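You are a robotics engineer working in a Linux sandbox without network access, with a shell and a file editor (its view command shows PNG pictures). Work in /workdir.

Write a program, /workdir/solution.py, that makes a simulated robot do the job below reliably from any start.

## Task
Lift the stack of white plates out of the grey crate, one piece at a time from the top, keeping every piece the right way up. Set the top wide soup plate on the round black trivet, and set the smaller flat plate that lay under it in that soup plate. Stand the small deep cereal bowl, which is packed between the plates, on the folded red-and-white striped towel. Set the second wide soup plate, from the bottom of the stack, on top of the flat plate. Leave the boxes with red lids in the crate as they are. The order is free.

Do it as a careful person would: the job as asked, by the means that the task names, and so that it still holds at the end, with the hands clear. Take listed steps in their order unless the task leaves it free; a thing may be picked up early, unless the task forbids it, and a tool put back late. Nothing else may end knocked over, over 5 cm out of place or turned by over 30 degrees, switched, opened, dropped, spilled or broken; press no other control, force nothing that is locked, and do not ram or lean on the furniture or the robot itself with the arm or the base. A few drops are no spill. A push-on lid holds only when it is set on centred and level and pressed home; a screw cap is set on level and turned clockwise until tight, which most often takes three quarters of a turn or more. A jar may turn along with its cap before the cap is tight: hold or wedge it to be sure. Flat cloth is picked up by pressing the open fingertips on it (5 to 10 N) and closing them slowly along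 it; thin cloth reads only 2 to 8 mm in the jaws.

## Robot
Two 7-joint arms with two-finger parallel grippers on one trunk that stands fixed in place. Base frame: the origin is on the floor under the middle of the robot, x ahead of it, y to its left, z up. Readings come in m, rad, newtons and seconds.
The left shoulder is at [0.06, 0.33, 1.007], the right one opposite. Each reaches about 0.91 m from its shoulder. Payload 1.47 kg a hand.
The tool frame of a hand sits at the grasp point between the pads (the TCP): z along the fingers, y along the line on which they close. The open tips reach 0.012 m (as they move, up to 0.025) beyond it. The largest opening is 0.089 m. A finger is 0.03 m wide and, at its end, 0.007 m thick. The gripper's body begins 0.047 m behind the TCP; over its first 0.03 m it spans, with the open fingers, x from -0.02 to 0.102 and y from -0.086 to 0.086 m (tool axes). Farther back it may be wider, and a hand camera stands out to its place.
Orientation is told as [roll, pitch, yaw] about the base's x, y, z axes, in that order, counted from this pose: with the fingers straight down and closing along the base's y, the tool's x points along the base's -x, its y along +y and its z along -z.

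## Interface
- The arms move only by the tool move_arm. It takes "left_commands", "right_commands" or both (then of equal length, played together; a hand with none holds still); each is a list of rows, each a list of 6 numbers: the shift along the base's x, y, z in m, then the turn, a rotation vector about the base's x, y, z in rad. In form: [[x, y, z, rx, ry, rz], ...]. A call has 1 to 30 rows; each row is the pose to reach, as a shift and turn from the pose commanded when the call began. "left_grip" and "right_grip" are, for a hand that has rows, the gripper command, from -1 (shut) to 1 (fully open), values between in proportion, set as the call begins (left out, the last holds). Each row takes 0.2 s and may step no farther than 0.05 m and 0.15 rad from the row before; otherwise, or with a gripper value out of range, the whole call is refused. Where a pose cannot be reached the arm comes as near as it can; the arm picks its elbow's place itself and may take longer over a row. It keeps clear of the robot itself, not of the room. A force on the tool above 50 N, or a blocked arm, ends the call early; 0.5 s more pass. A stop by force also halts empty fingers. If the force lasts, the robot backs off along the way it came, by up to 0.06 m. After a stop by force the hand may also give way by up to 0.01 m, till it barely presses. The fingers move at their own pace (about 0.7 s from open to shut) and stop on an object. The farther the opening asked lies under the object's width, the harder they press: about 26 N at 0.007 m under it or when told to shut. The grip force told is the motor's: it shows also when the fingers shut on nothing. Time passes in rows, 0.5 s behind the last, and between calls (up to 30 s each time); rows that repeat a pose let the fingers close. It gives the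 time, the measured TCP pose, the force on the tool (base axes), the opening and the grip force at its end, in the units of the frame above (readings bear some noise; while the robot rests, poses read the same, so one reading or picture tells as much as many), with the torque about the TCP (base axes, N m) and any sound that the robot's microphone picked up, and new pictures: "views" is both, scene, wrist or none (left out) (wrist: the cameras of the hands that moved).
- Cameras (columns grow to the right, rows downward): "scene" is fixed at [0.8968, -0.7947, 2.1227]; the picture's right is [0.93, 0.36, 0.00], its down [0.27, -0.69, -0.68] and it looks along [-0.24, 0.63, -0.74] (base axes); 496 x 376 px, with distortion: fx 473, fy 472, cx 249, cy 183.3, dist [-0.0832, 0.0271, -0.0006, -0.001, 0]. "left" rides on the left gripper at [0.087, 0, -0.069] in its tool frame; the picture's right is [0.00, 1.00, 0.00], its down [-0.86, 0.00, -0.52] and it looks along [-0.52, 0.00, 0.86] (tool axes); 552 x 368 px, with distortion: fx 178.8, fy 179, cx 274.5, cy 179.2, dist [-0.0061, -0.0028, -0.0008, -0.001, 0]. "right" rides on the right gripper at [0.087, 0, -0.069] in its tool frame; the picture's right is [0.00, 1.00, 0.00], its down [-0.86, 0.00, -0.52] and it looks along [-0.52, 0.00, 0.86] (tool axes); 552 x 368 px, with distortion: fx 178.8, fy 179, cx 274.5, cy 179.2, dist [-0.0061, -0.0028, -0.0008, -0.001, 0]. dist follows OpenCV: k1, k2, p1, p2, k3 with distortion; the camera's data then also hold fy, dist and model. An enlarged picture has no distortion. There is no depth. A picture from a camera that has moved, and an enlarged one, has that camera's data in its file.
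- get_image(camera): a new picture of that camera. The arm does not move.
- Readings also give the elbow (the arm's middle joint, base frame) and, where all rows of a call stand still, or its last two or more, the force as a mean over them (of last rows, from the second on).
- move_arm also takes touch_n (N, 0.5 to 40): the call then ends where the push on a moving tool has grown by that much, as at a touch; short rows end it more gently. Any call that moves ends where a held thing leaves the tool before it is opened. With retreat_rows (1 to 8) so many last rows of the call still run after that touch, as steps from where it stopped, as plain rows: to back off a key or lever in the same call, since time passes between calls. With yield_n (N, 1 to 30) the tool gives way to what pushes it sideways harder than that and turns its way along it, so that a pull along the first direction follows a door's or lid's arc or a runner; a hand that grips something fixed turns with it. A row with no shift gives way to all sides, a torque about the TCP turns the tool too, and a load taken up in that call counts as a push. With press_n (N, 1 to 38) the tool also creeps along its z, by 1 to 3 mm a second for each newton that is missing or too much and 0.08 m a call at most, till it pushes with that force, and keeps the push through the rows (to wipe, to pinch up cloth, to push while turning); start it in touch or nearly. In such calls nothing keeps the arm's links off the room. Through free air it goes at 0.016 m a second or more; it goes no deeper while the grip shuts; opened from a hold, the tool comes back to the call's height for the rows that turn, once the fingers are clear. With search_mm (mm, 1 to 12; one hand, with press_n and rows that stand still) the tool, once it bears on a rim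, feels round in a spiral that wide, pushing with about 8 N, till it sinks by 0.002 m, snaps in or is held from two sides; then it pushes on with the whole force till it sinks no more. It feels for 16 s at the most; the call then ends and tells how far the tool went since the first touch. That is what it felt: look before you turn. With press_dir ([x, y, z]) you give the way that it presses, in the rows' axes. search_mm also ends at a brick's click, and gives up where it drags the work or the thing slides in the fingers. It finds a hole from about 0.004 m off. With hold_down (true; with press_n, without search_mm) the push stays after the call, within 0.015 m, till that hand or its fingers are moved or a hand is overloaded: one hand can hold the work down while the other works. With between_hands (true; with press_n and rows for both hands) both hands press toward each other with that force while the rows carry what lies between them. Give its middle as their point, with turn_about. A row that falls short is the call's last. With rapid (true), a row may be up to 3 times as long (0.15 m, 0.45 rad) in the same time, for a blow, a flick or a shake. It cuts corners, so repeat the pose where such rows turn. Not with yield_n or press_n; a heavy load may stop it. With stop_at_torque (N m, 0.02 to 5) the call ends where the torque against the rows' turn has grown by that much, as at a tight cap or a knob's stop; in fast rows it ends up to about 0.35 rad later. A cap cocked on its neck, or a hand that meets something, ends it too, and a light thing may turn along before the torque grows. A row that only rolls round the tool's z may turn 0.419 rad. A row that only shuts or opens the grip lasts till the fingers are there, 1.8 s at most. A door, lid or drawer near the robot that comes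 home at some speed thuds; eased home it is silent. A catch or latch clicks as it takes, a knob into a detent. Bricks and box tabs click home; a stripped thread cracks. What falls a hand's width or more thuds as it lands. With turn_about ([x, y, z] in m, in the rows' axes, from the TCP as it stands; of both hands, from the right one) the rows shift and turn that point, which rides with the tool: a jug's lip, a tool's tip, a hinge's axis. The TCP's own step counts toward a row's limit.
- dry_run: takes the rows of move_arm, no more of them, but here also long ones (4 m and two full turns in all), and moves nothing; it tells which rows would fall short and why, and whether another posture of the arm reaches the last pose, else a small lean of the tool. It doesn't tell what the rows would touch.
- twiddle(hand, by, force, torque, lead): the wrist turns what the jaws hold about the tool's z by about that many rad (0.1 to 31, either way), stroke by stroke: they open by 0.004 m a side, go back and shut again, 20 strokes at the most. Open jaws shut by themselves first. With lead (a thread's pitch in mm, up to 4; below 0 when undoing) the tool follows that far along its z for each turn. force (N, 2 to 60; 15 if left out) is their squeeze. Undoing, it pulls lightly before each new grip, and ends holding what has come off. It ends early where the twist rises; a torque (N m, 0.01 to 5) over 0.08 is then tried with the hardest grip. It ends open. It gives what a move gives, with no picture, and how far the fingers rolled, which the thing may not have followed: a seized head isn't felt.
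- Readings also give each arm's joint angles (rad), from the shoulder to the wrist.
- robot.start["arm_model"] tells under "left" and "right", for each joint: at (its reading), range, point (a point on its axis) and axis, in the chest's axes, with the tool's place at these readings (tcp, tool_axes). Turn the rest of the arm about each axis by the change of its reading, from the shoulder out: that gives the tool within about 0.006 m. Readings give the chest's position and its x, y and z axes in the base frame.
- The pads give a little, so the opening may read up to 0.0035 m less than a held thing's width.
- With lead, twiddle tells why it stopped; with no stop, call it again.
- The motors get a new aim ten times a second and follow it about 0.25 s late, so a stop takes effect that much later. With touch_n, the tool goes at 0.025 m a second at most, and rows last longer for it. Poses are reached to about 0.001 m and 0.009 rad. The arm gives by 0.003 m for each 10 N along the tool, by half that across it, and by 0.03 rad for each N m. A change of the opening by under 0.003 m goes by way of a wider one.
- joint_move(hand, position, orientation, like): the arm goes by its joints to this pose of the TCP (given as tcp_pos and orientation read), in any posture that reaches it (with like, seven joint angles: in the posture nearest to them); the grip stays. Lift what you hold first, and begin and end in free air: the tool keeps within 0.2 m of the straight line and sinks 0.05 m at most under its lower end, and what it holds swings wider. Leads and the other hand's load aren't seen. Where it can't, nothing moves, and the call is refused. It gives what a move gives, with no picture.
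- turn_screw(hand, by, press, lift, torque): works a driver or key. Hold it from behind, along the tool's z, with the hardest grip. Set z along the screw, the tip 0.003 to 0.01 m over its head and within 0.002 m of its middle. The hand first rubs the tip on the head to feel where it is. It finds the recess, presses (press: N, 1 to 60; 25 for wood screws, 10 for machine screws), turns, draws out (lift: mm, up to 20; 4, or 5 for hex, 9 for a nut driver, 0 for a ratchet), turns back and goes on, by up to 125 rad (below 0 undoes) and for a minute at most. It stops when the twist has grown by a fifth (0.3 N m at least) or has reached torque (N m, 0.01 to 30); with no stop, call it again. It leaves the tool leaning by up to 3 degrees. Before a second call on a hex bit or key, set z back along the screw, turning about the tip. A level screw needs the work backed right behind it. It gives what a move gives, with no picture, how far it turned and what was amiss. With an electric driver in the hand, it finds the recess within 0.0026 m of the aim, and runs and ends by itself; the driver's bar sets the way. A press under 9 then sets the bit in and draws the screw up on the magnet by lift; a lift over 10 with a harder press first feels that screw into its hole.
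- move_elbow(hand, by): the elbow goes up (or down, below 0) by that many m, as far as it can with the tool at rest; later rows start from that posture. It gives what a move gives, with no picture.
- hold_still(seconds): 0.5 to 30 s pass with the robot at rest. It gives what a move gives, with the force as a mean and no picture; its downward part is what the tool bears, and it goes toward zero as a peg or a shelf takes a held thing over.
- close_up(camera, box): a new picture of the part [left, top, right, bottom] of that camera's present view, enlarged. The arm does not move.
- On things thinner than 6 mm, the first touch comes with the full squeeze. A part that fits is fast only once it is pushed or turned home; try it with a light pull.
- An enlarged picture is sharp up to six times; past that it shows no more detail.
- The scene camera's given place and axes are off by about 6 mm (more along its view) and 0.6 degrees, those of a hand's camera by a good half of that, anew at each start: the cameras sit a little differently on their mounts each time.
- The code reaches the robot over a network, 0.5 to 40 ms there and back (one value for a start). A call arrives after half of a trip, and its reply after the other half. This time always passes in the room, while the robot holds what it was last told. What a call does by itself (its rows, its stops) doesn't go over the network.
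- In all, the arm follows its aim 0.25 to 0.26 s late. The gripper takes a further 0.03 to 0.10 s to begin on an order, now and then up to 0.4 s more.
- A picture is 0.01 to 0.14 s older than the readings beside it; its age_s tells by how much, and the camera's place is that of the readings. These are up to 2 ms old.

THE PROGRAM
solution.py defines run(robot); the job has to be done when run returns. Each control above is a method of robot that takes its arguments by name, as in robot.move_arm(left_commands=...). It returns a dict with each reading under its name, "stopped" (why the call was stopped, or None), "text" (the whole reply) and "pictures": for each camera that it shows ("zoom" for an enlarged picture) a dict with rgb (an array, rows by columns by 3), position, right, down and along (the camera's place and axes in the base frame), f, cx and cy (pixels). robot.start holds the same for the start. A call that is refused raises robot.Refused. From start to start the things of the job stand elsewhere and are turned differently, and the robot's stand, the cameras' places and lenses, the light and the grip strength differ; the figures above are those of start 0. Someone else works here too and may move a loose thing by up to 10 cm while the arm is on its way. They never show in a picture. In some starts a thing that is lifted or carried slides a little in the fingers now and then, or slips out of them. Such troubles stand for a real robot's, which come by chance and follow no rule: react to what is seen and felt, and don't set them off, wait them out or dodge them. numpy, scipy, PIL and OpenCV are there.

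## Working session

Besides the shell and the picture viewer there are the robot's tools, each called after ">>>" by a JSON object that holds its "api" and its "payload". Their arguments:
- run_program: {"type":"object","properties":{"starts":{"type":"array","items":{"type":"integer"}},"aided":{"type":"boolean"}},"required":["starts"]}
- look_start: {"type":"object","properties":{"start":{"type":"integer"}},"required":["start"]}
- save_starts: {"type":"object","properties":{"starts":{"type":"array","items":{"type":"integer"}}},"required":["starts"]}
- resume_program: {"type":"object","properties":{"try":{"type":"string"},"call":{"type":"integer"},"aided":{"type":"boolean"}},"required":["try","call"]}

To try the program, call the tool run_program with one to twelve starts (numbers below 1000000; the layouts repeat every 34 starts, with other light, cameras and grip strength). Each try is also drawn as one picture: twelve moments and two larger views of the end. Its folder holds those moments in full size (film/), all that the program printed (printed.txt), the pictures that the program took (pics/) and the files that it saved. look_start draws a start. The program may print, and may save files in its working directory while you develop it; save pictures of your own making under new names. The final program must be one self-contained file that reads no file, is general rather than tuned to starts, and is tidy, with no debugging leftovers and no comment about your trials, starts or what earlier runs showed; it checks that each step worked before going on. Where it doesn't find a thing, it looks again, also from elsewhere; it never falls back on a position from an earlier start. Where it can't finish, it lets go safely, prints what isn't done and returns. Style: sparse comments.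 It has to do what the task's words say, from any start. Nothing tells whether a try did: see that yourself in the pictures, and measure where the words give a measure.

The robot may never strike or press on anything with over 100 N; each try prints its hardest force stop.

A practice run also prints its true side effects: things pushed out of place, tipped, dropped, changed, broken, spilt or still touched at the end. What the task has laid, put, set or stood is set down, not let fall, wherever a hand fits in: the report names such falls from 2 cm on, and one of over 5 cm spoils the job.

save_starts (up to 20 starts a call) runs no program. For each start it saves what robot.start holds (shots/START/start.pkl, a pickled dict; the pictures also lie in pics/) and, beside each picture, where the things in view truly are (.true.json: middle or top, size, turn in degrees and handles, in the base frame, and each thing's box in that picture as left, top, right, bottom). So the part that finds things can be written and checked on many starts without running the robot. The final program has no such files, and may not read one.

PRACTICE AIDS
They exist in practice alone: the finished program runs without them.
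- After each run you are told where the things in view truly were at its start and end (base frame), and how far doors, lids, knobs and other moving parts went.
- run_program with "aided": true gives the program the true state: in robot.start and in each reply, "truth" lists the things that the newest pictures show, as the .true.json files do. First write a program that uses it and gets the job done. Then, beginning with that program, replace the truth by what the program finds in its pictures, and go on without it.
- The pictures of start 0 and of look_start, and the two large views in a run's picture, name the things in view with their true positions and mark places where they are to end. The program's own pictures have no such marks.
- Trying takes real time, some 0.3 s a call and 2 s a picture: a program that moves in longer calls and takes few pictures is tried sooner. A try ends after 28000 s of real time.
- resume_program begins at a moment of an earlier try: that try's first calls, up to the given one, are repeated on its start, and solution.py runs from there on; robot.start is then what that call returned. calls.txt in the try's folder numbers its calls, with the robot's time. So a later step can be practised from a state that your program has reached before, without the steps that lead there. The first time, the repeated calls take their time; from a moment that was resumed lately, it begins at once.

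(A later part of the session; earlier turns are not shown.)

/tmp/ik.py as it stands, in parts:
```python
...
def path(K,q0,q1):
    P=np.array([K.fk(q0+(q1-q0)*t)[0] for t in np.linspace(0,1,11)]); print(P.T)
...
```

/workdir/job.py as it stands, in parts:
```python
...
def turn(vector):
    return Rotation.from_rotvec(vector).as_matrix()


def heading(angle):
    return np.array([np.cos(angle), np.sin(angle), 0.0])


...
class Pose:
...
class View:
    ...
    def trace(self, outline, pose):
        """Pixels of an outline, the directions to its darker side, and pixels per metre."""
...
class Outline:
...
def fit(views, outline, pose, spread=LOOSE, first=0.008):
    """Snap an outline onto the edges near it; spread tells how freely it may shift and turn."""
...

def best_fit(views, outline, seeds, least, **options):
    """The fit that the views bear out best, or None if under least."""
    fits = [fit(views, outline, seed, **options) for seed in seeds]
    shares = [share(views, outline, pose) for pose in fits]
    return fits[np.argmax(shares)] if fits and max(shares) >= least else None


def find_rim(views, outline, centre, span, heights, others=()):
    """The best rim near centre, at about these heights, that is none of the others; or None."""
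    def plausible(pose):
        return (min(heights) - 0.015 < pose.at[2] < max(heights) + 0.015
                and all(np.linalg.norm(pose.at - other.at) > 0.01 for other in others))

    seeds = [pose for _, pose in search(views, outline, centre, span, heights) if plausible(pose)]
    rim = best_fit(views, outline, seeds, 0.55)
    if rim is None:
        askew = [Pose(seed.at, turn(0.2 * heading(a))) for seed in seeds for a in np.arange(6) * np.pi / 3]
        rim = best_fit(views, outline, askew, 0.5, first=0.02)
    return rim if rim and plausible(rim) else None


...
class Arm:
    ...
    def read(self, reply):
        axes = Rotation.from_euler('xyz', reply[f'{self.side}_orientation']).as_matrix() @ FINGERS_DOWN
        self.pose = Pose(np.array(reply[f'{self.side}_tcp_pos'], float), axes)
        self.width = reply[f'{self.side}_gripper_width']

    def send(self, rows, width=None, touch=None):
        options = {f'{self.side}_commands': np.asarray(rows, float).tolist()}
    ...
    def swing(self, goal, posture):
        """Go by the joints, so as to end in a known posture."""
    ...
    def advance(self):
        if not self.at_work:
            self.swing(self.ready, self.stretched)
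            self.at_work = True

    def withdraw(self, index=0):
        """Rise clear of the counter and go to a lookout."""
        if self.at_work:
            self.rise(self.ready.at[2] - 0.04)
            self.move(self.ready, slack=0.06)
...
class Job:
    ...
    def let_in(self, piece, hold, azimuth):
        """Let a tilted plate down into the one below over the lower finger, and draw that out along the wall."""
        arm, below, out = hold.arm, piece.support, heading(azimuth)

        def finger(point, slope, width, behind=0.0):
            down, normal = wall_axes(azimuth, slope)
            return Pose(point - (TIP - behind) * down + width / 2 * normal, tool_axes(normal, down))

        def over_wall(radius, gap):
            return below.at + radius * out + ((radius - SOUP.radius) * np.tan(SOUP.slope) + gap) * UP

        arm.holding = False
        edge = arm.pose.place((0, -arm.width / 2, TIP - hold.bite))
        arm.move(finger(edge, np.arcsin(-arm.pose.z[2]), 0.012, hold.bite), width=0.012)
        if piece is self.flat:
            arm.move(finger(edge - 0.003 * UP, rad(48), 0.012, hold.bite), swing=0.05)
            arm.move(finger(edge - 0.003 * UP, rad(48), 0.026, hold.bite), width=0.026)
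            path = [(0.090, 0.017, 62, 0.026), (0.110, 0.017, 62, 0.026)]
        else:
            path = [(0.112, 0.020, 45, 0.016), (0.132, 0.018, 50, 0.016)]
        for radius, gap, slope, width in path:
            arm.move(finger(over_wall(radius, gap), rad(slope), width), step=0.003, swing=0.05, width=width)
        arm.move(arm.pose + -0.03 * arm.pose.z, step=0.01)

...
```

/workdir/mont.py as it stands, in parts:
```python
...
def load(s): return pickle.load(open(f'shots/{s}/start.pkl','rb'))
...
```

View /workdir/runs/015_start12/film.png

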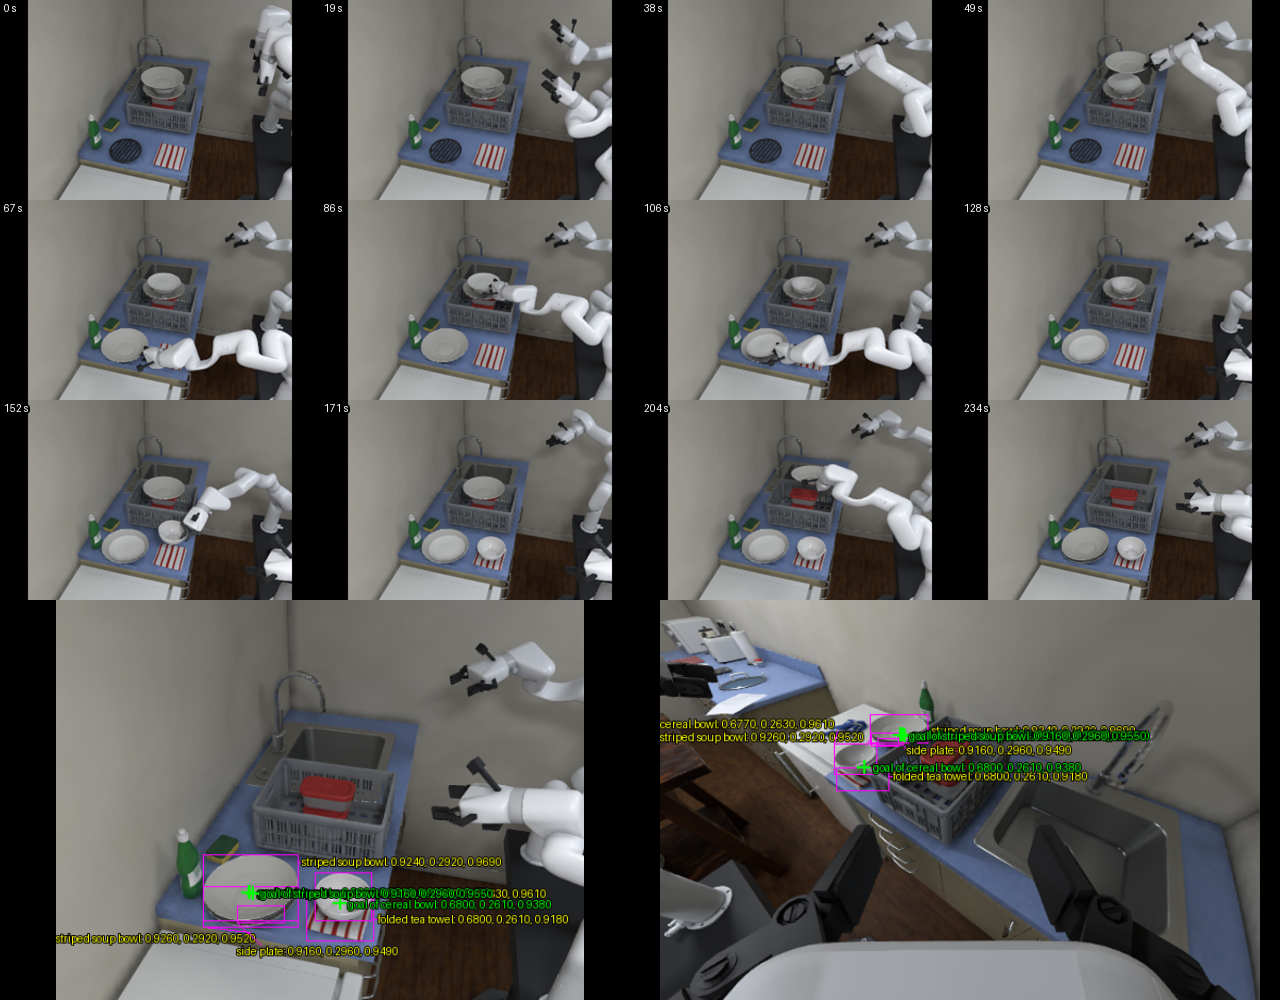

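```bash
cd /workdir; cut -c1-170 runs/015_start12/trace.txt | grep -v -E "grip<|^ +~ best_fit" | head -130
```

```text
2 7 r  [0.4344, -0.3755, 1.3473] F [0.1, 0.0, 0.0] T0.05 w 0.0885 q [ 0.8 -1.1 -0.   0.8] 
       cereal b [0.8, -0.08, 1.129] t0 | folded t [0.68, 0.261, 0.918] t0 | side pla [0.8, -0.08, 1.168] t0 | striped  [0.8, -0.08, 1.113] t0 | striped  [0.809, -0.075, 1
6 17 l  [0.4542, 0.2382, 1.3145] F [-0.3, 0.1, -0.4] T0.06 w 0.0889 q [ 0.5 -0.9 -0.2  0.4] 
9 22 r joint_move [0.433, -0.377, 1.3469] F [0.1, 0.1, 1.0] T0.01 w 0.0885 q [ 0.6 -1.   0.2  0.8] 
10 24 l joint_move [0.4546, 0.2376, 1.3153] F [-0.2, 0.3, 0.2] T0.03 w 0.0889 q [ 0.4 -0.9  0.   0.4] 
   ~ find_bottle [1.1131, 0.2816, 1.135] t0
   ~ plan_hold az 172 skew 0
15 36 l joint_move [0.7402, 0.1999, 1.3] F [-0.5, -0.5, -0.4] T0.05 w 0.0889 q [0.2 0.2 0.3 0.6] 
16 38 l pick [0.624, -0.0453, 1.2964] F [0.1, 0.0, -0.9] T0.04 w 0.0277 q [ 0.7  0.2 -0.6  0.9] 
       oblong b [0.8, -0.08, 1.081] t0 | plastic  [0.8, -0.08, 0.995] t0 | square b [0.8, -0.08, 1.013] t0
18 39 l pick [0.6513, -0.0548, 1.2354] F [0.4, -0.4, 0.4] T0.03 w 0.0277 q [ 0.7  0.3 -0.6  0.8] 
20 40 l pick [0.664, -0.0556, 1.2289] F [-0.2, -0.2, 0.0] T0.04 w 0.0277 q [ 0.7  0.3 -0.6  0.7] 
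21 42 l pick [0.6934, -0.0591, 1.207] F [0.3, 0.2, 0.8] T0.02 w 0.0277 q [ 0.6  0.4 -0.6  0.7] 
24 47 l lift [0.693, -0.0593, 1.2414] F [0.0, 0.3, -5.4] T0.58 w 0.0043 q [ 0.6  0.4 -0.6  0.8] 
       striped  [0.81, -0.072, 1.223] t1
   ~ measure bite 0.0344 droop 0.003
27 49 l carry [0.6559, -0.0399, 1.3242] F [0.1, -0.7, -6.3] T0.58 w 0.0043 q [ 0.7  0.4 -0.5  1. ] 
28 54 l carry [0.8056, 0.3478, 1.2398] F [0.0, 0.4, -5.0] T0.59 w 0.0043 q [-0.3  0.5  0.6  0.9] 
       dish soa [1.11, 0.28, 1.022] t0 | striped  [0.908, 0.291, 1.222] t1
       striped  [0.909, 0.291, 1.222] t1
   ~ measure bite 0.0366 droop 0.003
31 58 l carry [0.8305, 0.3433, 1.0944] F [0.8, -0.5, -5.5] T0.57 w 0.0043 q [-0.3  0.6  0.7  0.6] 
       striped  [0.933, 0.285, 1.076] t2
   ~ measure bite 0.0350 droop 0.003
34 61 l set_down [0.8283, 0.3464, 0.9957] F [-0.7, 0.2, -4.5] T0.61 w 0.0043 q [-0.4  0.6  0.9  0.4] 
35 64 l set_down [0.8283, 0.3463, 0.9688] F [0.5, 0.0, -2.9] T0.35 w 0.0043 q [-0.4  0.7  0.9  0.4] {'stopped in row 12 (left hand)': 'the force on the tool changed by as
37 67 l let_go [0.7893, 0.3682, 0.9993] F [0.0, 0.9, -0.9] T0.02 w 0.0198 q [-0.5  0.5  0.9  0.5] 
38 69 l rise<withdraw [0.7906, 0.3701, 1.2619] F [0.0, 0.1, 0.0] T0.02 w 0.0198 q [-0.3  0.5  0.5  1. ] 
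39 72 l withdraw [0.7396, 0.1982, 1.2974] F [0.5, 0.5, -0.2] T0.04 w 0.0198 q [0.  0.2 0.2 0.6] 
40 74 l joint_move [0.4545, 0.2375, 1.3151] F [0.1, 0.3, -0.7] T0.05 w 0.0198 q [ 0.4 -0.9 -0.   0.4] 
       striped  [0.931, 0.288, 0.952] t0
   ~ plan_hold az 131 skew 0
46 80 l joint_move [0.741, 0.2004, 1.3005] F [-0.1, 1.0, -0.4] T0.02 w 0.0887 q [0.2 0.2 0.3 0.6] 
47 82 l pick [0.6875, 0.0492, 1.2491] F [0.8, 0.2, 0.0] T0.01 w 0.0236 q [0.2 0.1 1.  0.5] 
49 83 l pick [0.7105, 0.0169, 1.1911] F [0.8, -0.5, -0.1] T0.02 w 0.0236 q [0.2 0.3 1.1 0.4] 
51 84 l pick [0.7188, 0.0089, 1.1883] F [-0.6, -0.3, 0.1] T0.04 w 0.0236 q [0.2 0.3 1.  0.4] 
52 86 l pick [0.7316, -0.0088, 1.1791] F [-0.6, -0.3, 0.2] T0.02 w 0.0236 q [0.2 0.4 1.  0.4] 
55 90 l lift [0.7313, -0.0087, 1.214] F [0.6, -0.2, -3.3] T0.33 w 0.0046 q [0.3 0.4 0.9 0.4] 
       side pla [0.8, -0.081, 1.203] t1
   ~ measure bite 0.0270 droop 0.003
58 92 l carry [0.7047, 0.0044, 1.3116] F [0.4, -0.4, -3.3] T0.34 w 0.0046 q [0.4 0.4 0.5 0.9] 
59 96 l carry [0.8116, 0.3359, 1.2454] F [-0.4, -1.0, -3.7] T0.31 w 0.0046 q [-0.1  0.5  0.7  1. ] 
       side pla [0.896, 0.291, 1.216] t12
   ~ measure bite 0.0240 droop 0.003
62 100 l carry [0.8441, 0.335, 1.0973] F [-0.5, -0.9, -3.6] T0.35 w 0.0046 q [-0.1  0.6  0.9  0.7] 
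       side pla [0.929, 0.29, 1.068] t12
   ~ measure bite 0.0210 droop 0.002
65 103 l set_down [0.8431, 0.337, 1.0219] F [0.1, 0.3, -2.8] T0.32 w 0.0046 q [-0.2  0.7  1.   0.6] 
66 106 l set_down [0.8428, 0.3392, 0.9909] F [-0.1, 0.2, -2.4] T0.28 w 0.0046 q [-0.2  0.7  1.1  0.5] {'stopped in row 13 (left hand)': 'the force on the tool changed by 
67 107 l let_in [0.8442, 0.3378, 0.9945] F [-2.3, 0.5, -1.8] T0.07 w 0.0127 q [-0.2  0.7  1.1  0.5] 
68 109 l let_in [0.8469, 0.3384, 0.9898] F [-1.2, 0.6, -1.0] T0.05 w 0.0127 q [-0.   0.8  0.7  0.7] 
69 110 l let_in [0.8494, 0.3348, 0.9962] F [-2.8, 1.5, -1.9] T0.05 w 0.0267 q [-0.   0.8  0.7  0.8] 
70 111 l let_in [0.853, 0.3303, 0.9919] F [-0.2, -1.8, 3.2] T0.02 w 0.0263 q [-0.   1.1  0.5  1.2] 
71 114 l let_in [0.8339, 0.3434, 1.0014] F [3.7, -1.3, 0.2] T0.05 w 0.0263 q [-0.   0.9  0.5  1.1] 
72 115 l let_in [0.8218, 0.3518, 1.0286] F [0.1, -0.7, -0.8] T0.05 w 0.0264 q [-0.   0.8  0.5  1.2] 
73 117 l rise<withdraw [0.6697, 0.3472, 1.2612] F [-0.5, -0.4, -0.6] T0.02 w 0.0264 q [0.  0.4 0.4 1.5] 
74 119 l withdraw [0.7419, 0.1995, 1.2987] F [1.1, 0.3, -0.2] T0.05 w 0.0264 q [0.3 0.2 0.3 0.7] 
75 122 l joint_move [0.4547, 0.2373, 1.3148] F [0.2, -0.5, -0.7] T0.05 w 0.0264 q [ 0.4 -0.9  0.   0.4] 
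       side pla [0.916, 0.296, 0.949] t4 | striped  [0.926, 0.292, 0.952] t0
   ~ find_towel [0.6716, 0.263, 0.928] t0
   ~ plan_hold az 171 skew 55
81 128 l joint_move [0.3338, 0.569, 1.322] F [0.3, 0.0, -0.5] T0.01 w 0.0887 q [-0.6 -0.5  0.9  1.6] 
82 130 r joint_move [0.6711, -0.2279, 1.313] F [1.1, 0.1, -0.5] T0.03 w 0.0885 q [0.2 0.2 0.1 1.3] 
83 133 r pick [0.6999, -0.0719, 1.269] F [0.4, 0.7, -0.2] T0.04 w 0.0336 q [-0.   0.5  0.7  1.2] 
85 134 r pick [0.7179, -0.0719, 1.1961] F [-0.2, 0.0, -0.5] T0.06 w 0.0336 q [-0.   0.5  0.8  1.1] 
87 135 r pick [0.7205, -0.0735, 1.1846] F [-0.7, 0.1, -0.3] T0.04 w 0.0336 q [-0.   0.5  0.8  1.1] 
88 137 r pick [0.7283, -0.0758, 1.1533] F [-0.2, 0.3, 0.0] T0.04 w 0.0336 q [-0.   0.5  0.8  1.1] 
91 141 r lift [0.7287, -0.076, 1.1877] F [0.0, -0.2, -4.2] T0.18 w 0.0133 q [-0.   0.5  0.8  1.1] 
       cereal b [0.799, -0.082, 1.164] t1 | striped  [0.8, -0.08, 1.114] t0
   ~ measure bite 0.0284 droop 0.000
94 143 r carry [0.6899, -0.09, 1.2751] F [1.2, 0.7, -3.8] T0.23 w 0.0133 q [-0.1  0.4  0.7  1.3] 
95 148 r carry [0.575, 0.2375, 1.2568] F [-0.4, 0.5, -2.7] T0.23 w 0.0133 q [0.6 0.5 0.3 0.8] 
       cereal b [0.645, 0.227, 1.234] t2
   ~ measure bite 0.0302 droop 0.000
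   ~ find_towel [0.6739, 0.2673, 0.928] t0
99 152 r carry [0.6023, 0.2804, 1.1041] F [0.2, 0.6, -4.4] T0.21 w 0.0133 q [0.7 0.7 0.4 0.4] 
       cereal b [0.672, 0.266, 1.082] t2
       cereal b [0.672, 0.265, 1.081] t2
       cereal b [0.672, 0.265, 1.082] t2
   ~ measure bite 0.0297 droop 0.000
   ~ find_towel [0.6752, 0.2678, 0.928] t0
103 155 r set_down [0.6058, 0.28, 1.0116] F [-0.4, 0.5, -3.2] T0.26 w 0.0133 q [0.6 0.8 0.4 0.2] 
104 158 r set_down [0.6057, 0.2783, 0.9837] F [-0.6, 0.2, -1.8] T0.17 w 0.0134 q [0.6 0.8 0.4 0.1] {'stopped in row 12 (right hand)': 'the force on the tool changed by as
106 161 r let_go [0.5946, 0.2821, 1.0325] F [0.2, 0.6, -0.6] T0.03 w 0.0288 q [0.6 0.7 0.4 0.2] 
107 163 r rise<withdraw [0.559, 0.2437, 1.272] F [0.3, -0.5, -0.1] T0.02 w 0.0288 q [0.7 0.5 0.2 0.7] 
108 166 r withdraw [0.6749, -0.2285, 1.3144] F [0.5, -0.5, -0.1] T0.01 w 0.0288 q [0.2 0.3 0.1 1.3] 
109 171 r joint_move [0.4332, -0.3767, 1.3463] F [-0.2, -0.4, -0.4] T0.04 w 0.0288 q [-0.3 -0.2 -2.  -1.4] 
111 177 l joint_move [0.4546, 0.2366, 1.3154] F [0.2, 0.2, -1.3] T0.03 w 0.0887 q [-0.6 -0.6 -2.1 -0.9] 
       cereal b [0.677, 0.263, 0.961] t0
116 183 r joint_move [0.5258, -0.4284, 1.3745] F [-1.7, -0.4, 0.3] T0.06 w 0.0882 q [ 0.5 -0.4  0.7  1.2] 
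117 187 l joint_move [0.5402, 0.3503, 1.341] F [0.3, -0.4, -0.6] T0.02 w 0.0887 q [ 0.6 -0.6  0.2  0.7] 
   ~ plan_hold az 115 skew 0
120 191 l joint_move [0.7392, 0.2, 1.3001] F [0.0, -0.6, 0.1] T0.02 w 0.0887 q [0.2 0.2 0.3 0.6] 
121 193 l pick [0.7206, 0.0906, 1.2215] F [0.5, -0.7, -0.7] T0.05 w 0.0276 q [0.  0.4 0.8 1.1] 
123 194 l pick [0.7308, 0.0591, 1.1594] F [0.4, 1.1, -0.7] T0.04 w 0.0276 q [0.1 0.5 0.8 0.9] 
125 195 l pick [0.7358, 0.0502, 1.1516] F [-0.3, 0.3, 0.3] T0.02 w 0.0276 q [0.1 0.5 0.8 0.9] 
126 197 l pick [0.7468, 0.0239, 1.1327] F [-0.3, -0.2, -0.5] T0.02 w 0.0276 q [0.1 0.6 0.8 0.9] 
129 202 l lift [0.7474, 0.024, 1.167] F [-0.3, -0.3, -5.5] T0.58 w 0.0054 q [0.1 0.6 0.7 1. ] 
       striped  [0.799, -0.082, 1.149] t2
   ~ measure bite 0.0372 droop 0.004
132 204 l carry [0.6884, 0.0508, 1.2593] F [0.8, 0.0, -5.1] T0.65 w 0.0054 q [0.1 0.4 0.6 1.2] 
133 208 l carry [0.7665, 0.3475, 1.2641] F [0.0, 0.8, -4.5] T0.57 w 0.0054 q [-0.1  0.4  0.6  1.1] 
       striped  [0.867, 0.29, 1.234] t7
   ~ measure bite 0.0360 droop 0.003
136 212 l carry [0.8231, 0.3506, 1.1184] F [0.2, -0.6, -5.9] T0.57 w 0.0054 q [-0.1  0.6  0.7  0.8] 
       striped  [0.924, 0.294, 1.088] t7
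   ~ measure bite 0.0344 droop 0.003
139 214 l set_down [0.8223, 0.3477, 1.0298] F [0.3, 1.3, -5.6] T0.60 w 0.0054 q [-0.1  0.6  0.8  0.6] 
140 217 l set_down [0.8218, 0.3501, 1.0004] F [0.0, 0.7, -3.1] T0.40 w 0.0054 q [-0.2  0.6  0.8  0.6] {'stopped in row 13 (left hand)': 'the force on the tool changed by 
141 219 l let_in [0.8239, 0.3495, 1.0026] F [-0.4, 0.2, -1.1] T0.05 w 0.0123 q [-0.2  0.6  0.8  0.6] 
142 220 l let_in [0.8155, 0.3537, 1.002] F [0.4, 0.4, 0.3] T0.02 w 0.016 q [-0.1  0.6  0.8  0.6] 
143 223 l let_in [0.8025, 0.3631, 1.015] F [0.0, 0.4, 0.1] T0.03 w 0.0163 q [-0.1  0.6  0.6  0.8] 
144 224 l let_in [0.7852, 0.3714, 1.0382] F [0.0, 0.9, 0.1] T0.03 w 0.0163 q [-0.1  0.5  0.6  0.8] 
145 225 r joint_move [0.4331, -0.3761, 1.3462] F [0.0, 0.0, 0.8] T0.03 w 0.0882 q [ 0.2 -0.9  0.6  0.9] 
146 227 l rise<withdraw [0.7237, 0.3693, 1.2599] F [-0.7, 0.1, -0.2] T0.06 w 0.0163 q [-0.1  0.4  0.5  1.3] 
147 230 l withdraw [0.7422, 0.2011, 1.3007] F [-0.4, 0.0, 0.1] T0.04 w 0.0163 q [0.2 0.2 0.3 0.6] 
148 232 l joint_move [0.4545, 0.2389, 1.3153] F [0.7, -0.4, 0.5] T0.01 w 0.0163 q [ 0.4 -0.9  0.   0.4] 
       striped  [0.924, 0.292, 0.969] t4
```

```bash
cd /workdir; sed -n 107,118p runs/015_start12/calls.txt | cut -c1-300; grep -h joint_move runs/015_start1/trace.txt | cut -c1-150; sed -n '/^111 /,/^120 /p' runs/015_start12/trace.txt | cut -c1-150; python3 - <<'E'
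import pickle,numpy as np
np.set_printoptions(precision=2,suppress=True,linewidth=200)
L=pickle.load(open('/workdir/runs/015_start12/log.pkl','rb'))
for r in L:
    if r['n'] in (112,113,114,115): print(r['n'],r['cam'],r['state']['left_joint angles'],r['state']['right_joint angles'],r['state']['left_elbow'],r['state']['right_elbow'])
E
```

```text
107 162.9 s move_arm
108 166.1 s move_arm
109 170.7 s joint_move
110 171.8 s move_arm
111 176.7 s joint_move
112 176.7 s get_image
113 176.7 s get_image
114 177.2 s get_image
115 177.2 s get_image
116 183.3 s joint_move
117 187.1 s joint_move
118 187.1 s get_image
9 24 r joint_move [0.4334, -0.3766, 1.3465] F [0.4, -0.4, -1.0] T0.03 w 0.0888 q [ 0.6 -1.   0.2  0.8] 
10 26 l joint_move [0.4544, 0.238, 1.3148] F [-0.7, -0.3, -0.9] T0.04 w 0.0888 q [ 0.4 -0.9  0.   0.4] 
15 37 l joint_move [0.7404, 0.2, 1.2995] F [0.0, 0.0, -0.2] T0.02 w 0.0888 q [0.2 0.2 0.3 0.6] 
40 75 l joint_move [0.4548, 0.2376, 1.3152] F [-0.3, 0.6, -0.5] T0.04 w 0.0198 q [ 0.4 -0.9  0.   0.4] 
46 80 l joint_move [0.7407, 0.2004, 1.2993] F [0.2, 0.5, 0.3] T0.01 w 0.0887 q [0.2 0.2 0.3 0.6] 
75 121 l joint_move [0.455, 0.2378, 1.3152] F [-0.3, 0.3, -0.4] T0.02 w 0.0258 q [ 0.4 -0.9 -0.   0.4] 
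81 127 l joint_move [0.3334, 0.5696, 1.3221] F [-0.7, -1.0, -0.4] T0.02 w 0.0888 q [-0.6 -0.5  0.9  1.6] 
82 129 r joint_move [0.6715, -0.2277, 1.3134] F [0.2, -1.0, 0.7] T0.04 w 0.0888 q [0.2 0.2 0.1 1.3] 
109 168 r joint_move [0.4332, -0.3761, 1.3459] F [1.2, 0.4, -0.5] T0.04 w 0.0292 q [-0.3 -0.2 -2.  -1.4] 
111 175 l joint_move [0.4553, 0.2376, 1.3155] F [0.4, 0.3, -0.3] T0.03 w 0.0888 q [-0.6 -0.6 -2.1 -0.9] 
116 182 r joint_move [0.5256, -0.4282, 1.3744] F [0.0, 0.5, -0.6] T0.02 w 0.0888 q [ 0.5 -0.4  0.7  1.2] 
117 185 l joint_move [0.5406, 0.3508, 1.3413] F [-0.6, -0.3, 0.4] T0.05 w 0.0888 q [ 0.6 -0.6  0.2  0.7] 
120 188 l joint_move [0.7408, 0.2, 1.3002] F [-0.3, 0.2, -0.2] T0.03 w 0.0888 q [0.2 0.2 0.3 0.6] 
145 224 r joint_move [0.4325, -0.3767, 1.347] F [0.1, -0.2, 0.7] T0.02 w 0.0888 q [ 0.2 -0.9  0.6  0.9] 
148 231 l joint_move [0.455, 0.2374, 1.3153] F [-0.4, 0.0, 0.0] T0.04 w 0.0166 q [ 0.4 -0.9 -0.   0.4] 
111 177 l joint_move [0.4546, 0.2366, 1.3154] F [0.2, 0.2, -1.3] T0.03 w 0.0887 q [-0.6 -0.6 -2.1 -0.9] 
       cereal b [0.677, 0.263, 0.961] t0
   ~ best_fit [0.6722, 0.2636, 1.0004] t1 [0.927] r0.073
   ~ best_fit [0.7979, -0.0776, 1.1356] t1 [0.968 0.707] r0.127
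   ~ best_fit [0.9647, 0.2838, 0.9404] t5 [0.732] r0.127
116 183 r joint_move [0.5258, -0.4284, 1.3745] F [-1.7, -0.4, 0.3] T0.06 w 0.0882 q [ 0.5 -0.4  0.7  1.2] 
117 187 l joint_move [0.5402, 0.3503, 1.341] F [0.3, -0.4, -0.6] T0.02 w 0.0887 q [ 0.6 -0.6  0.2  0.7] 
   ~ best_fit [0.9248, 0.2912, 0.9721] t1 [0.717] r0.127
   ~ plan_hold az 115 skew 0
120 191 l joint_move [0.7392, 0.2, 1.3001] F [0.0, -0.6, 0.1] T0.02 w 0.0887 q [0.2 0.2 0.3 0.6] 
112 left [-0.634, -0.557, 0.229, 1.883, -2.077, -0.939, 2.155] [-0.342, -0.178, -0.389, 1.574, -1.974, -1.412, 1.796] [-0.0225, 0.2518, 1.285] [0.0469, -0.3461, 1.3033]
113 right [-0.634, -0.557, 0.229, 1.883, -2.077, -0.939, 2.155] [-0.342, -0.178, -0.389, 1.574, -1.974, -1.412, 1.796] [-0.0225, 0.2518, 1.285] [0.0469, -0.3461, 1.3033]
114 left [-0.634, -0.557, 0.229, 1.883, -2.077, -0.939, 2.155] [-0.342, -0.178, -0.389, 1.574, -1.974, -1.412, 1.796] [-0.0225, 0.2518, 1.285] [0.0469, -0.3461, 1.3033]
115 right [-0.634, -0.557, 0.229, 1.883, -2.077, -0.939, 2.155] [-0.342, -0.178, -0.389, 1.574, -1.974, -1.412, 1.796] [-0.0225, 0.2518, 1.285] [0.0469, -0.3461, 1.3033]
```

```bash
cd /workdir; for s in 12 5; do sed -n '/^touch/,$p' runs/012_start$s/trace.txt | awk '/^touch/{n++} n==2' | head -16 | cut -c1-170; done; cat mont.py | head -20; cat sheet.py | head -30
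```

```text
touch 88.1 [0.8301, 0.296, 0.9927] F [-0.2, -0.2, -1.7] T [0.01, 0.13, 0.0] w 0.0044 {'stopped in row 14 (left hand)': 'the force on the tool changed by as much as was as
       side pla [0.93, 0.29, 0.965] t10
open 89.3 [0.8331, 0.2956, 0.9966] F [-1.8, -0.9, -2.5] T [0.04, 0.04, -0.01] w 0.0125 {}
pivot 90.9 [0.8336, 0.2954, 0.9921] F [-0.9, 1.2, -1.9] T [0.04, 0.02, 0.01] w 0.0125 {}
open 91.6 [0.8387, 0.2955, 0.998] F [-2.5, -0.8, -2.7] T [0.06, 0.03, 0.01] w 0.0268 {}
slide 0.090 93.1 [0.8403, 0.295, 0.9927] F [-0.2, -0.5, 0.6] T [-0.02, 0.03, -0.02] w 0.0266 {}
       side pla [0.93, 0.289, 0.957] t6 | striped  [0.932, 0.289, 0.952] t0
slide 0.110 96.2 [0.819, 0.2969, 1.004] F [-0.5, -0.5, -1.1] T [-0.02, 0.01, -0.01] w 0.0266 {}
       side pla [0.925, 0.289, 0.949] t2
out 97.6 [0.8055, 0.2961, 1.0303] F [1.0, -0.1, 0.2] T [-0.01, 0.02, 0.0] w 0.0266 {}
up 98.9 [0.7654, 0.2981, 1.1682] F [0.2, -0.8, -1.0] T [-0.02, 0.03, 0.02] w 0.0266 {}
home 102.5 [0.4551, 0.2381, 1.3169] F [-0.4, -0.3, 0.0] T [0.03, 0.0, 0.04] w 0.0266 {}
park 105.0 [0.3289, 0.5785, 1.3295] F [0.5, 0.7, 1.0] T [-0.03, 0.01, 0.05] w 0.0266 {}
psi 55 [(np.float64(0.5698138935253303), np.float64(2.3736477827122884)), (np.float64(0.6212466582540739), np.float64(2.8623399732707004))]
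to 108.8 [0.6824, -0.0842, 1.2533] F [-0.4, -0.5, -1.1] T [0.0, 0.02, 0.03] w 0.0339 {}
pre 110.7 [0.7327, -0.0254, 1.2069] F [-0.1, 0.3, 0.3] T [-0.01, 0.01, -0.01] w 0.0339 {}
touch 87.7 [0.7414, 0.2404, 0.9917] F [0.0, -0.5, -2.5] T [0.01, 0.11, -0.01] w 0.0047 {'stopped in row 15 (left hand)': 'the force on the tool changed by as much as was 
       side pla [0.84, 0.226, 0.965] t9
open 88.9 [0.7442, 0.2392, 0.9953] F [-2.5, 1.0, -0.5] T [-0.02, 0.07, 0.04] w 0.0123 {}
pivot 90.4 [0.7457, 0.2396, 0.9915] F [-1.6, 0.2, -1.7] T [0.01, 0.0, 0.03] w 0.0123 {}
open 91.6 [0.7498, 0.2385, 0.9966] F [-1.5, 1.3, -1.3] T [0.01, 0.02, 0.04] w 0.0267 {}
slide 0.090 93.9 [0.751, 0.238, 0.9923] F [-0.4, -1.5, 2.3] T [-0.05, 0.04, 0.04] w 0.0261 {}
       side pla [0.838, 0.225, 0.959] t8 | striped  [0.842, 0.225, 0.952] t0
slide 0.110 97.0 [0.7306, 0.2422, 1.0049] F [0.3, 0.3, 0.2] T [0.01, -0.01, -0.01] w 0.0262 {}
       side pla [0.828, 0.227, 0.949] t4 | striped  [0.837, 0.226, 0.952] t0
out 98.3 [0.718, 0.2434, 1.0308] F [0.0, 0.6, -0.6] T [0.01, -0.01, -0.02] w 0.0262 {}
up 99.7 [0.6771, 0.2435, 1.1707] F [0.2, 0.7, -0.4] T [0.02, -0.01, 0.04] w 0.0262 {}
home 103.3 [0.4546, 0.2378, 1.3147] F [-0.8, 0.0, -0.1] T [0.03, 0.02, 0.01] w 0.0262 {}
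park 105.8 [0.3295, 0.5803, 1.3317] F [0.7, 0.1, 0.5] T [0.02, 0.04, 0.04] w 0.0262 {}
psi 35 [(np.float64(0.5821879540002647), np.float64(2.5132741228718345)), (np.float64(0.6123257270470845), np.float64(3.07177948351002))]
to 108.4 [0.6447, -0.1252, 1.2765] F [0.1, -0.1, -0.3] T [-0.02, 0.02, -0.05] w 0.034 {}
pre 109.7 [0.6776, -0.0849, 1.2062] F [0.3, 0.7, -0.5] T [0.0, 0.0, 0.01] w 0.034 {}
import pickle,numpy as np,cv2
from PIL import Image
def load(s): return pickle.load(open(f'shots/{s}/start.pkl','rb'))
for k in range(3):
    ims=[]
    for s in range(12*k,12*k+12):
        if s<34:
            im=load(s)['pictures']['scene']['rgb'].copy()
            cv2.putText(im,str(s),(5,20),0,0.7,(255,255,0),2)
        else: im=np.zeros((376,496,3),np.uint8)
        ims.append(im)
    Image.fromarray(np.vstack([np.hstack(ims[i*4:i*4+4]) for i in range(3)])).save(f'view/scene{k}.png')
import sys,pickle,numpy as np,cv2
from PIL import Image
log=pickle.load(open(sys.argv[1]+'/log.pkl','rb')); idx=[int(a) for a in sys.argv[2].split(',')]
rot=int(sys.argv[3]) if len(sys.argv)>3 else 0
cols=int(sys.argv[4]) if len(sys.argv)>4 else 4
ims=[]
for i in idx:
    im=list(log[i]['pictures'].values())[0]['rgb']; o=np.zeros((376,552,3),np.uint8); o[:im.shape[0],:im.shape[1]]=im[:376,:552]
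    o=np.ascontiguousarray(np.rot90(o,rot)); cv2.putText(o,str(i),(5,20),0,0.7,(255,255,0),2); ims.append(o)
while len(ims)%cols: ims.append(ims[0]*0)
Image.fromarray(np.vstack([np.hstack(ims[i:i+cols]) for i in range(0,len(ims),cols)])).save('view/a.png')
```

```bash
cd /workdir; python3 - <<'E'
s=open('job.py').read()
def rep(a,b,n=1):
    global s
    assert s.count(a)==n,(a,s.count(a))
    s=s.replace(a,b)
rep('''def best_fit(views, outline, seeds, least, **options):
    """The fit that the views bear out best, or None if under least."""
    fits = [fit(views, outline, seed, **options) for seed in seeds]
''','''def best_fit(views, outline, seeds, least, plausible=None, **options):
    """The plausible fit that the views bear out best, or None if under least."""
    fits = list(filter(plausible, (fit(views, outline, seed, **options) for seed in seeds)))
''')
rep('''    rim = best_fit(views, outline, seeds, 0.55)
    if rim is None:
        askew = [Pose(seed.at, turn(0.2 * heading(a))) for seed in seeds for a in np.arange(6) * np.pi / 3]
        rim = best_fit(views, outline, askew, 0.5, first=0.02)
    return rim if rim and plausible(rim) else None
''','''    askew = [Pose(seed.at, turn(0.2 * heading(a))) for seed in seeds for a in np.arange(6) * np.pi / 3]
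    return best_fit(views, outline, seeds, 0.55, plausible) or best_fit(views, outline, askew, 0.5, plausible, first=0.02)
''')
rep('''        self.width = reply[f'{self.side}_gripper_width']
''','''        self.width = reply[f'{self.side}_gripper_width']
        self.joints = np.array(reply[f'{self.side}_joint angles'])
''')
rep('''        if not self.at_work:
            self.swing(self.ready, self.stretched)
            self.at_work = True
''','''        self.at_work = True
        for _ in range(3):
            self.swing(self.ready, self.stretched)
            if abs(self.joints - self.stretched).max() < 1.0:
                break
''')
rep("path = [(0.090, 0.017, 62, 0.026), (0.110, 0.017, 62, 0.026)]","path = [(0.088, 0.022, 62, 0.026), (0.110, 0.020, 62, 0.026)]")
open('job.py','w').write(s)
E
cat > summ.py <<'E'
import sys,re,pickle,glob,os,numpy as np
def final(d):
    L=pickle.load(open(d+'/log.pkl','rb')); last={}; first={}
    for r in L:
        tr=r.get('truth') or []
        for n in set(t['name'] for t in tr):
            v=sorted([t for t in tr if t['name']==n],key=lambda t:t['centre'][2])
            if n=='striped soup bowl' and len(v)<2 and n in last:
                t=v[0]; o=last[n]; k=int(np.argmin([np.linalg.norm(np.subtract(a['centre'],t['centre'])) for a in o]))
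                if len(o)==2 and o[1]['centre'][2]>1.0 and t['centre'][2]>0.96: k=1
                o=list(o); o[k]=t; v=sorted(o,key=lambda t:t['centre'][2])
            last[n]=v; first.setdefault(n,v)
    return first,last
for d in sorted(sum([glob.glob('runs/%s_*'%a) for a in sys.argv[1:]],[]),key=lambda d:(d[:8],int(d.split('start')[1]))):
    if not os.path.exists(d+'/log.pkl'): print(d,'no log'); continue
    f,l=final(d); T=open(d+'/trace.txt').read()
    def off(a,b): return '%2.0f/t%s'%(1000*np.linalg.norm(np.subtract(a['centre'],b['centre'])[:2]),a.get('tilt'))
    try:
        s=l['striped soup bowl']; o='top %s flat %s last %s bowl %s'%(off(s[0],l['trivet'][0]),off(l['side plate'][0],s[0]),off(s[1],s[0]),off(l['cereal bowl'][0],l['folded tea towel'][0]))
    except Exception as e: o=repr(e)
    b=[]; 
    for blk in T.split('~ plan_hold')[1:]:
        m=re.findall(r'measure bite ([\d.]+) droop ([\d.]+)',blk)
        b.append('-'.join('%.0f%s'%(1000*float(x),'v%.0f'%(1000*float(y)) if float(y)>0.008 else '') for x,y in m))
    mv=[n for n in('trivet','folded tea towel') if n in f and np.linalg.norm(np.subtract(f[n][0]['centre'],l[n][0]['centre']))>0.008]
    print(d[5:],o,'|',' '.join(b),'|',*re.findall(r'^(?:Trying|Stopped|Traceback|The ).*',T,re.M),*re.findall(r"'heard': '(.*?)'",T),*(['moved',mv] if mv else []),'short%d'%T.count('out of reach') if 'out of reach' in T else '')
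E
python3 summ.py 015
```

```text
015_start1 top  1/t0 flat  7/t3 last  1/t3 bowl  2/t0 | 33-31-35 25-27-25 34-32-36 38-40-36 | 
015_start12 top  7/t0 flat 11/t4 last  2/t4 bowl  4/t0 | 34-37-35 27-24-21 28-30-30 37-36-34 | 
```

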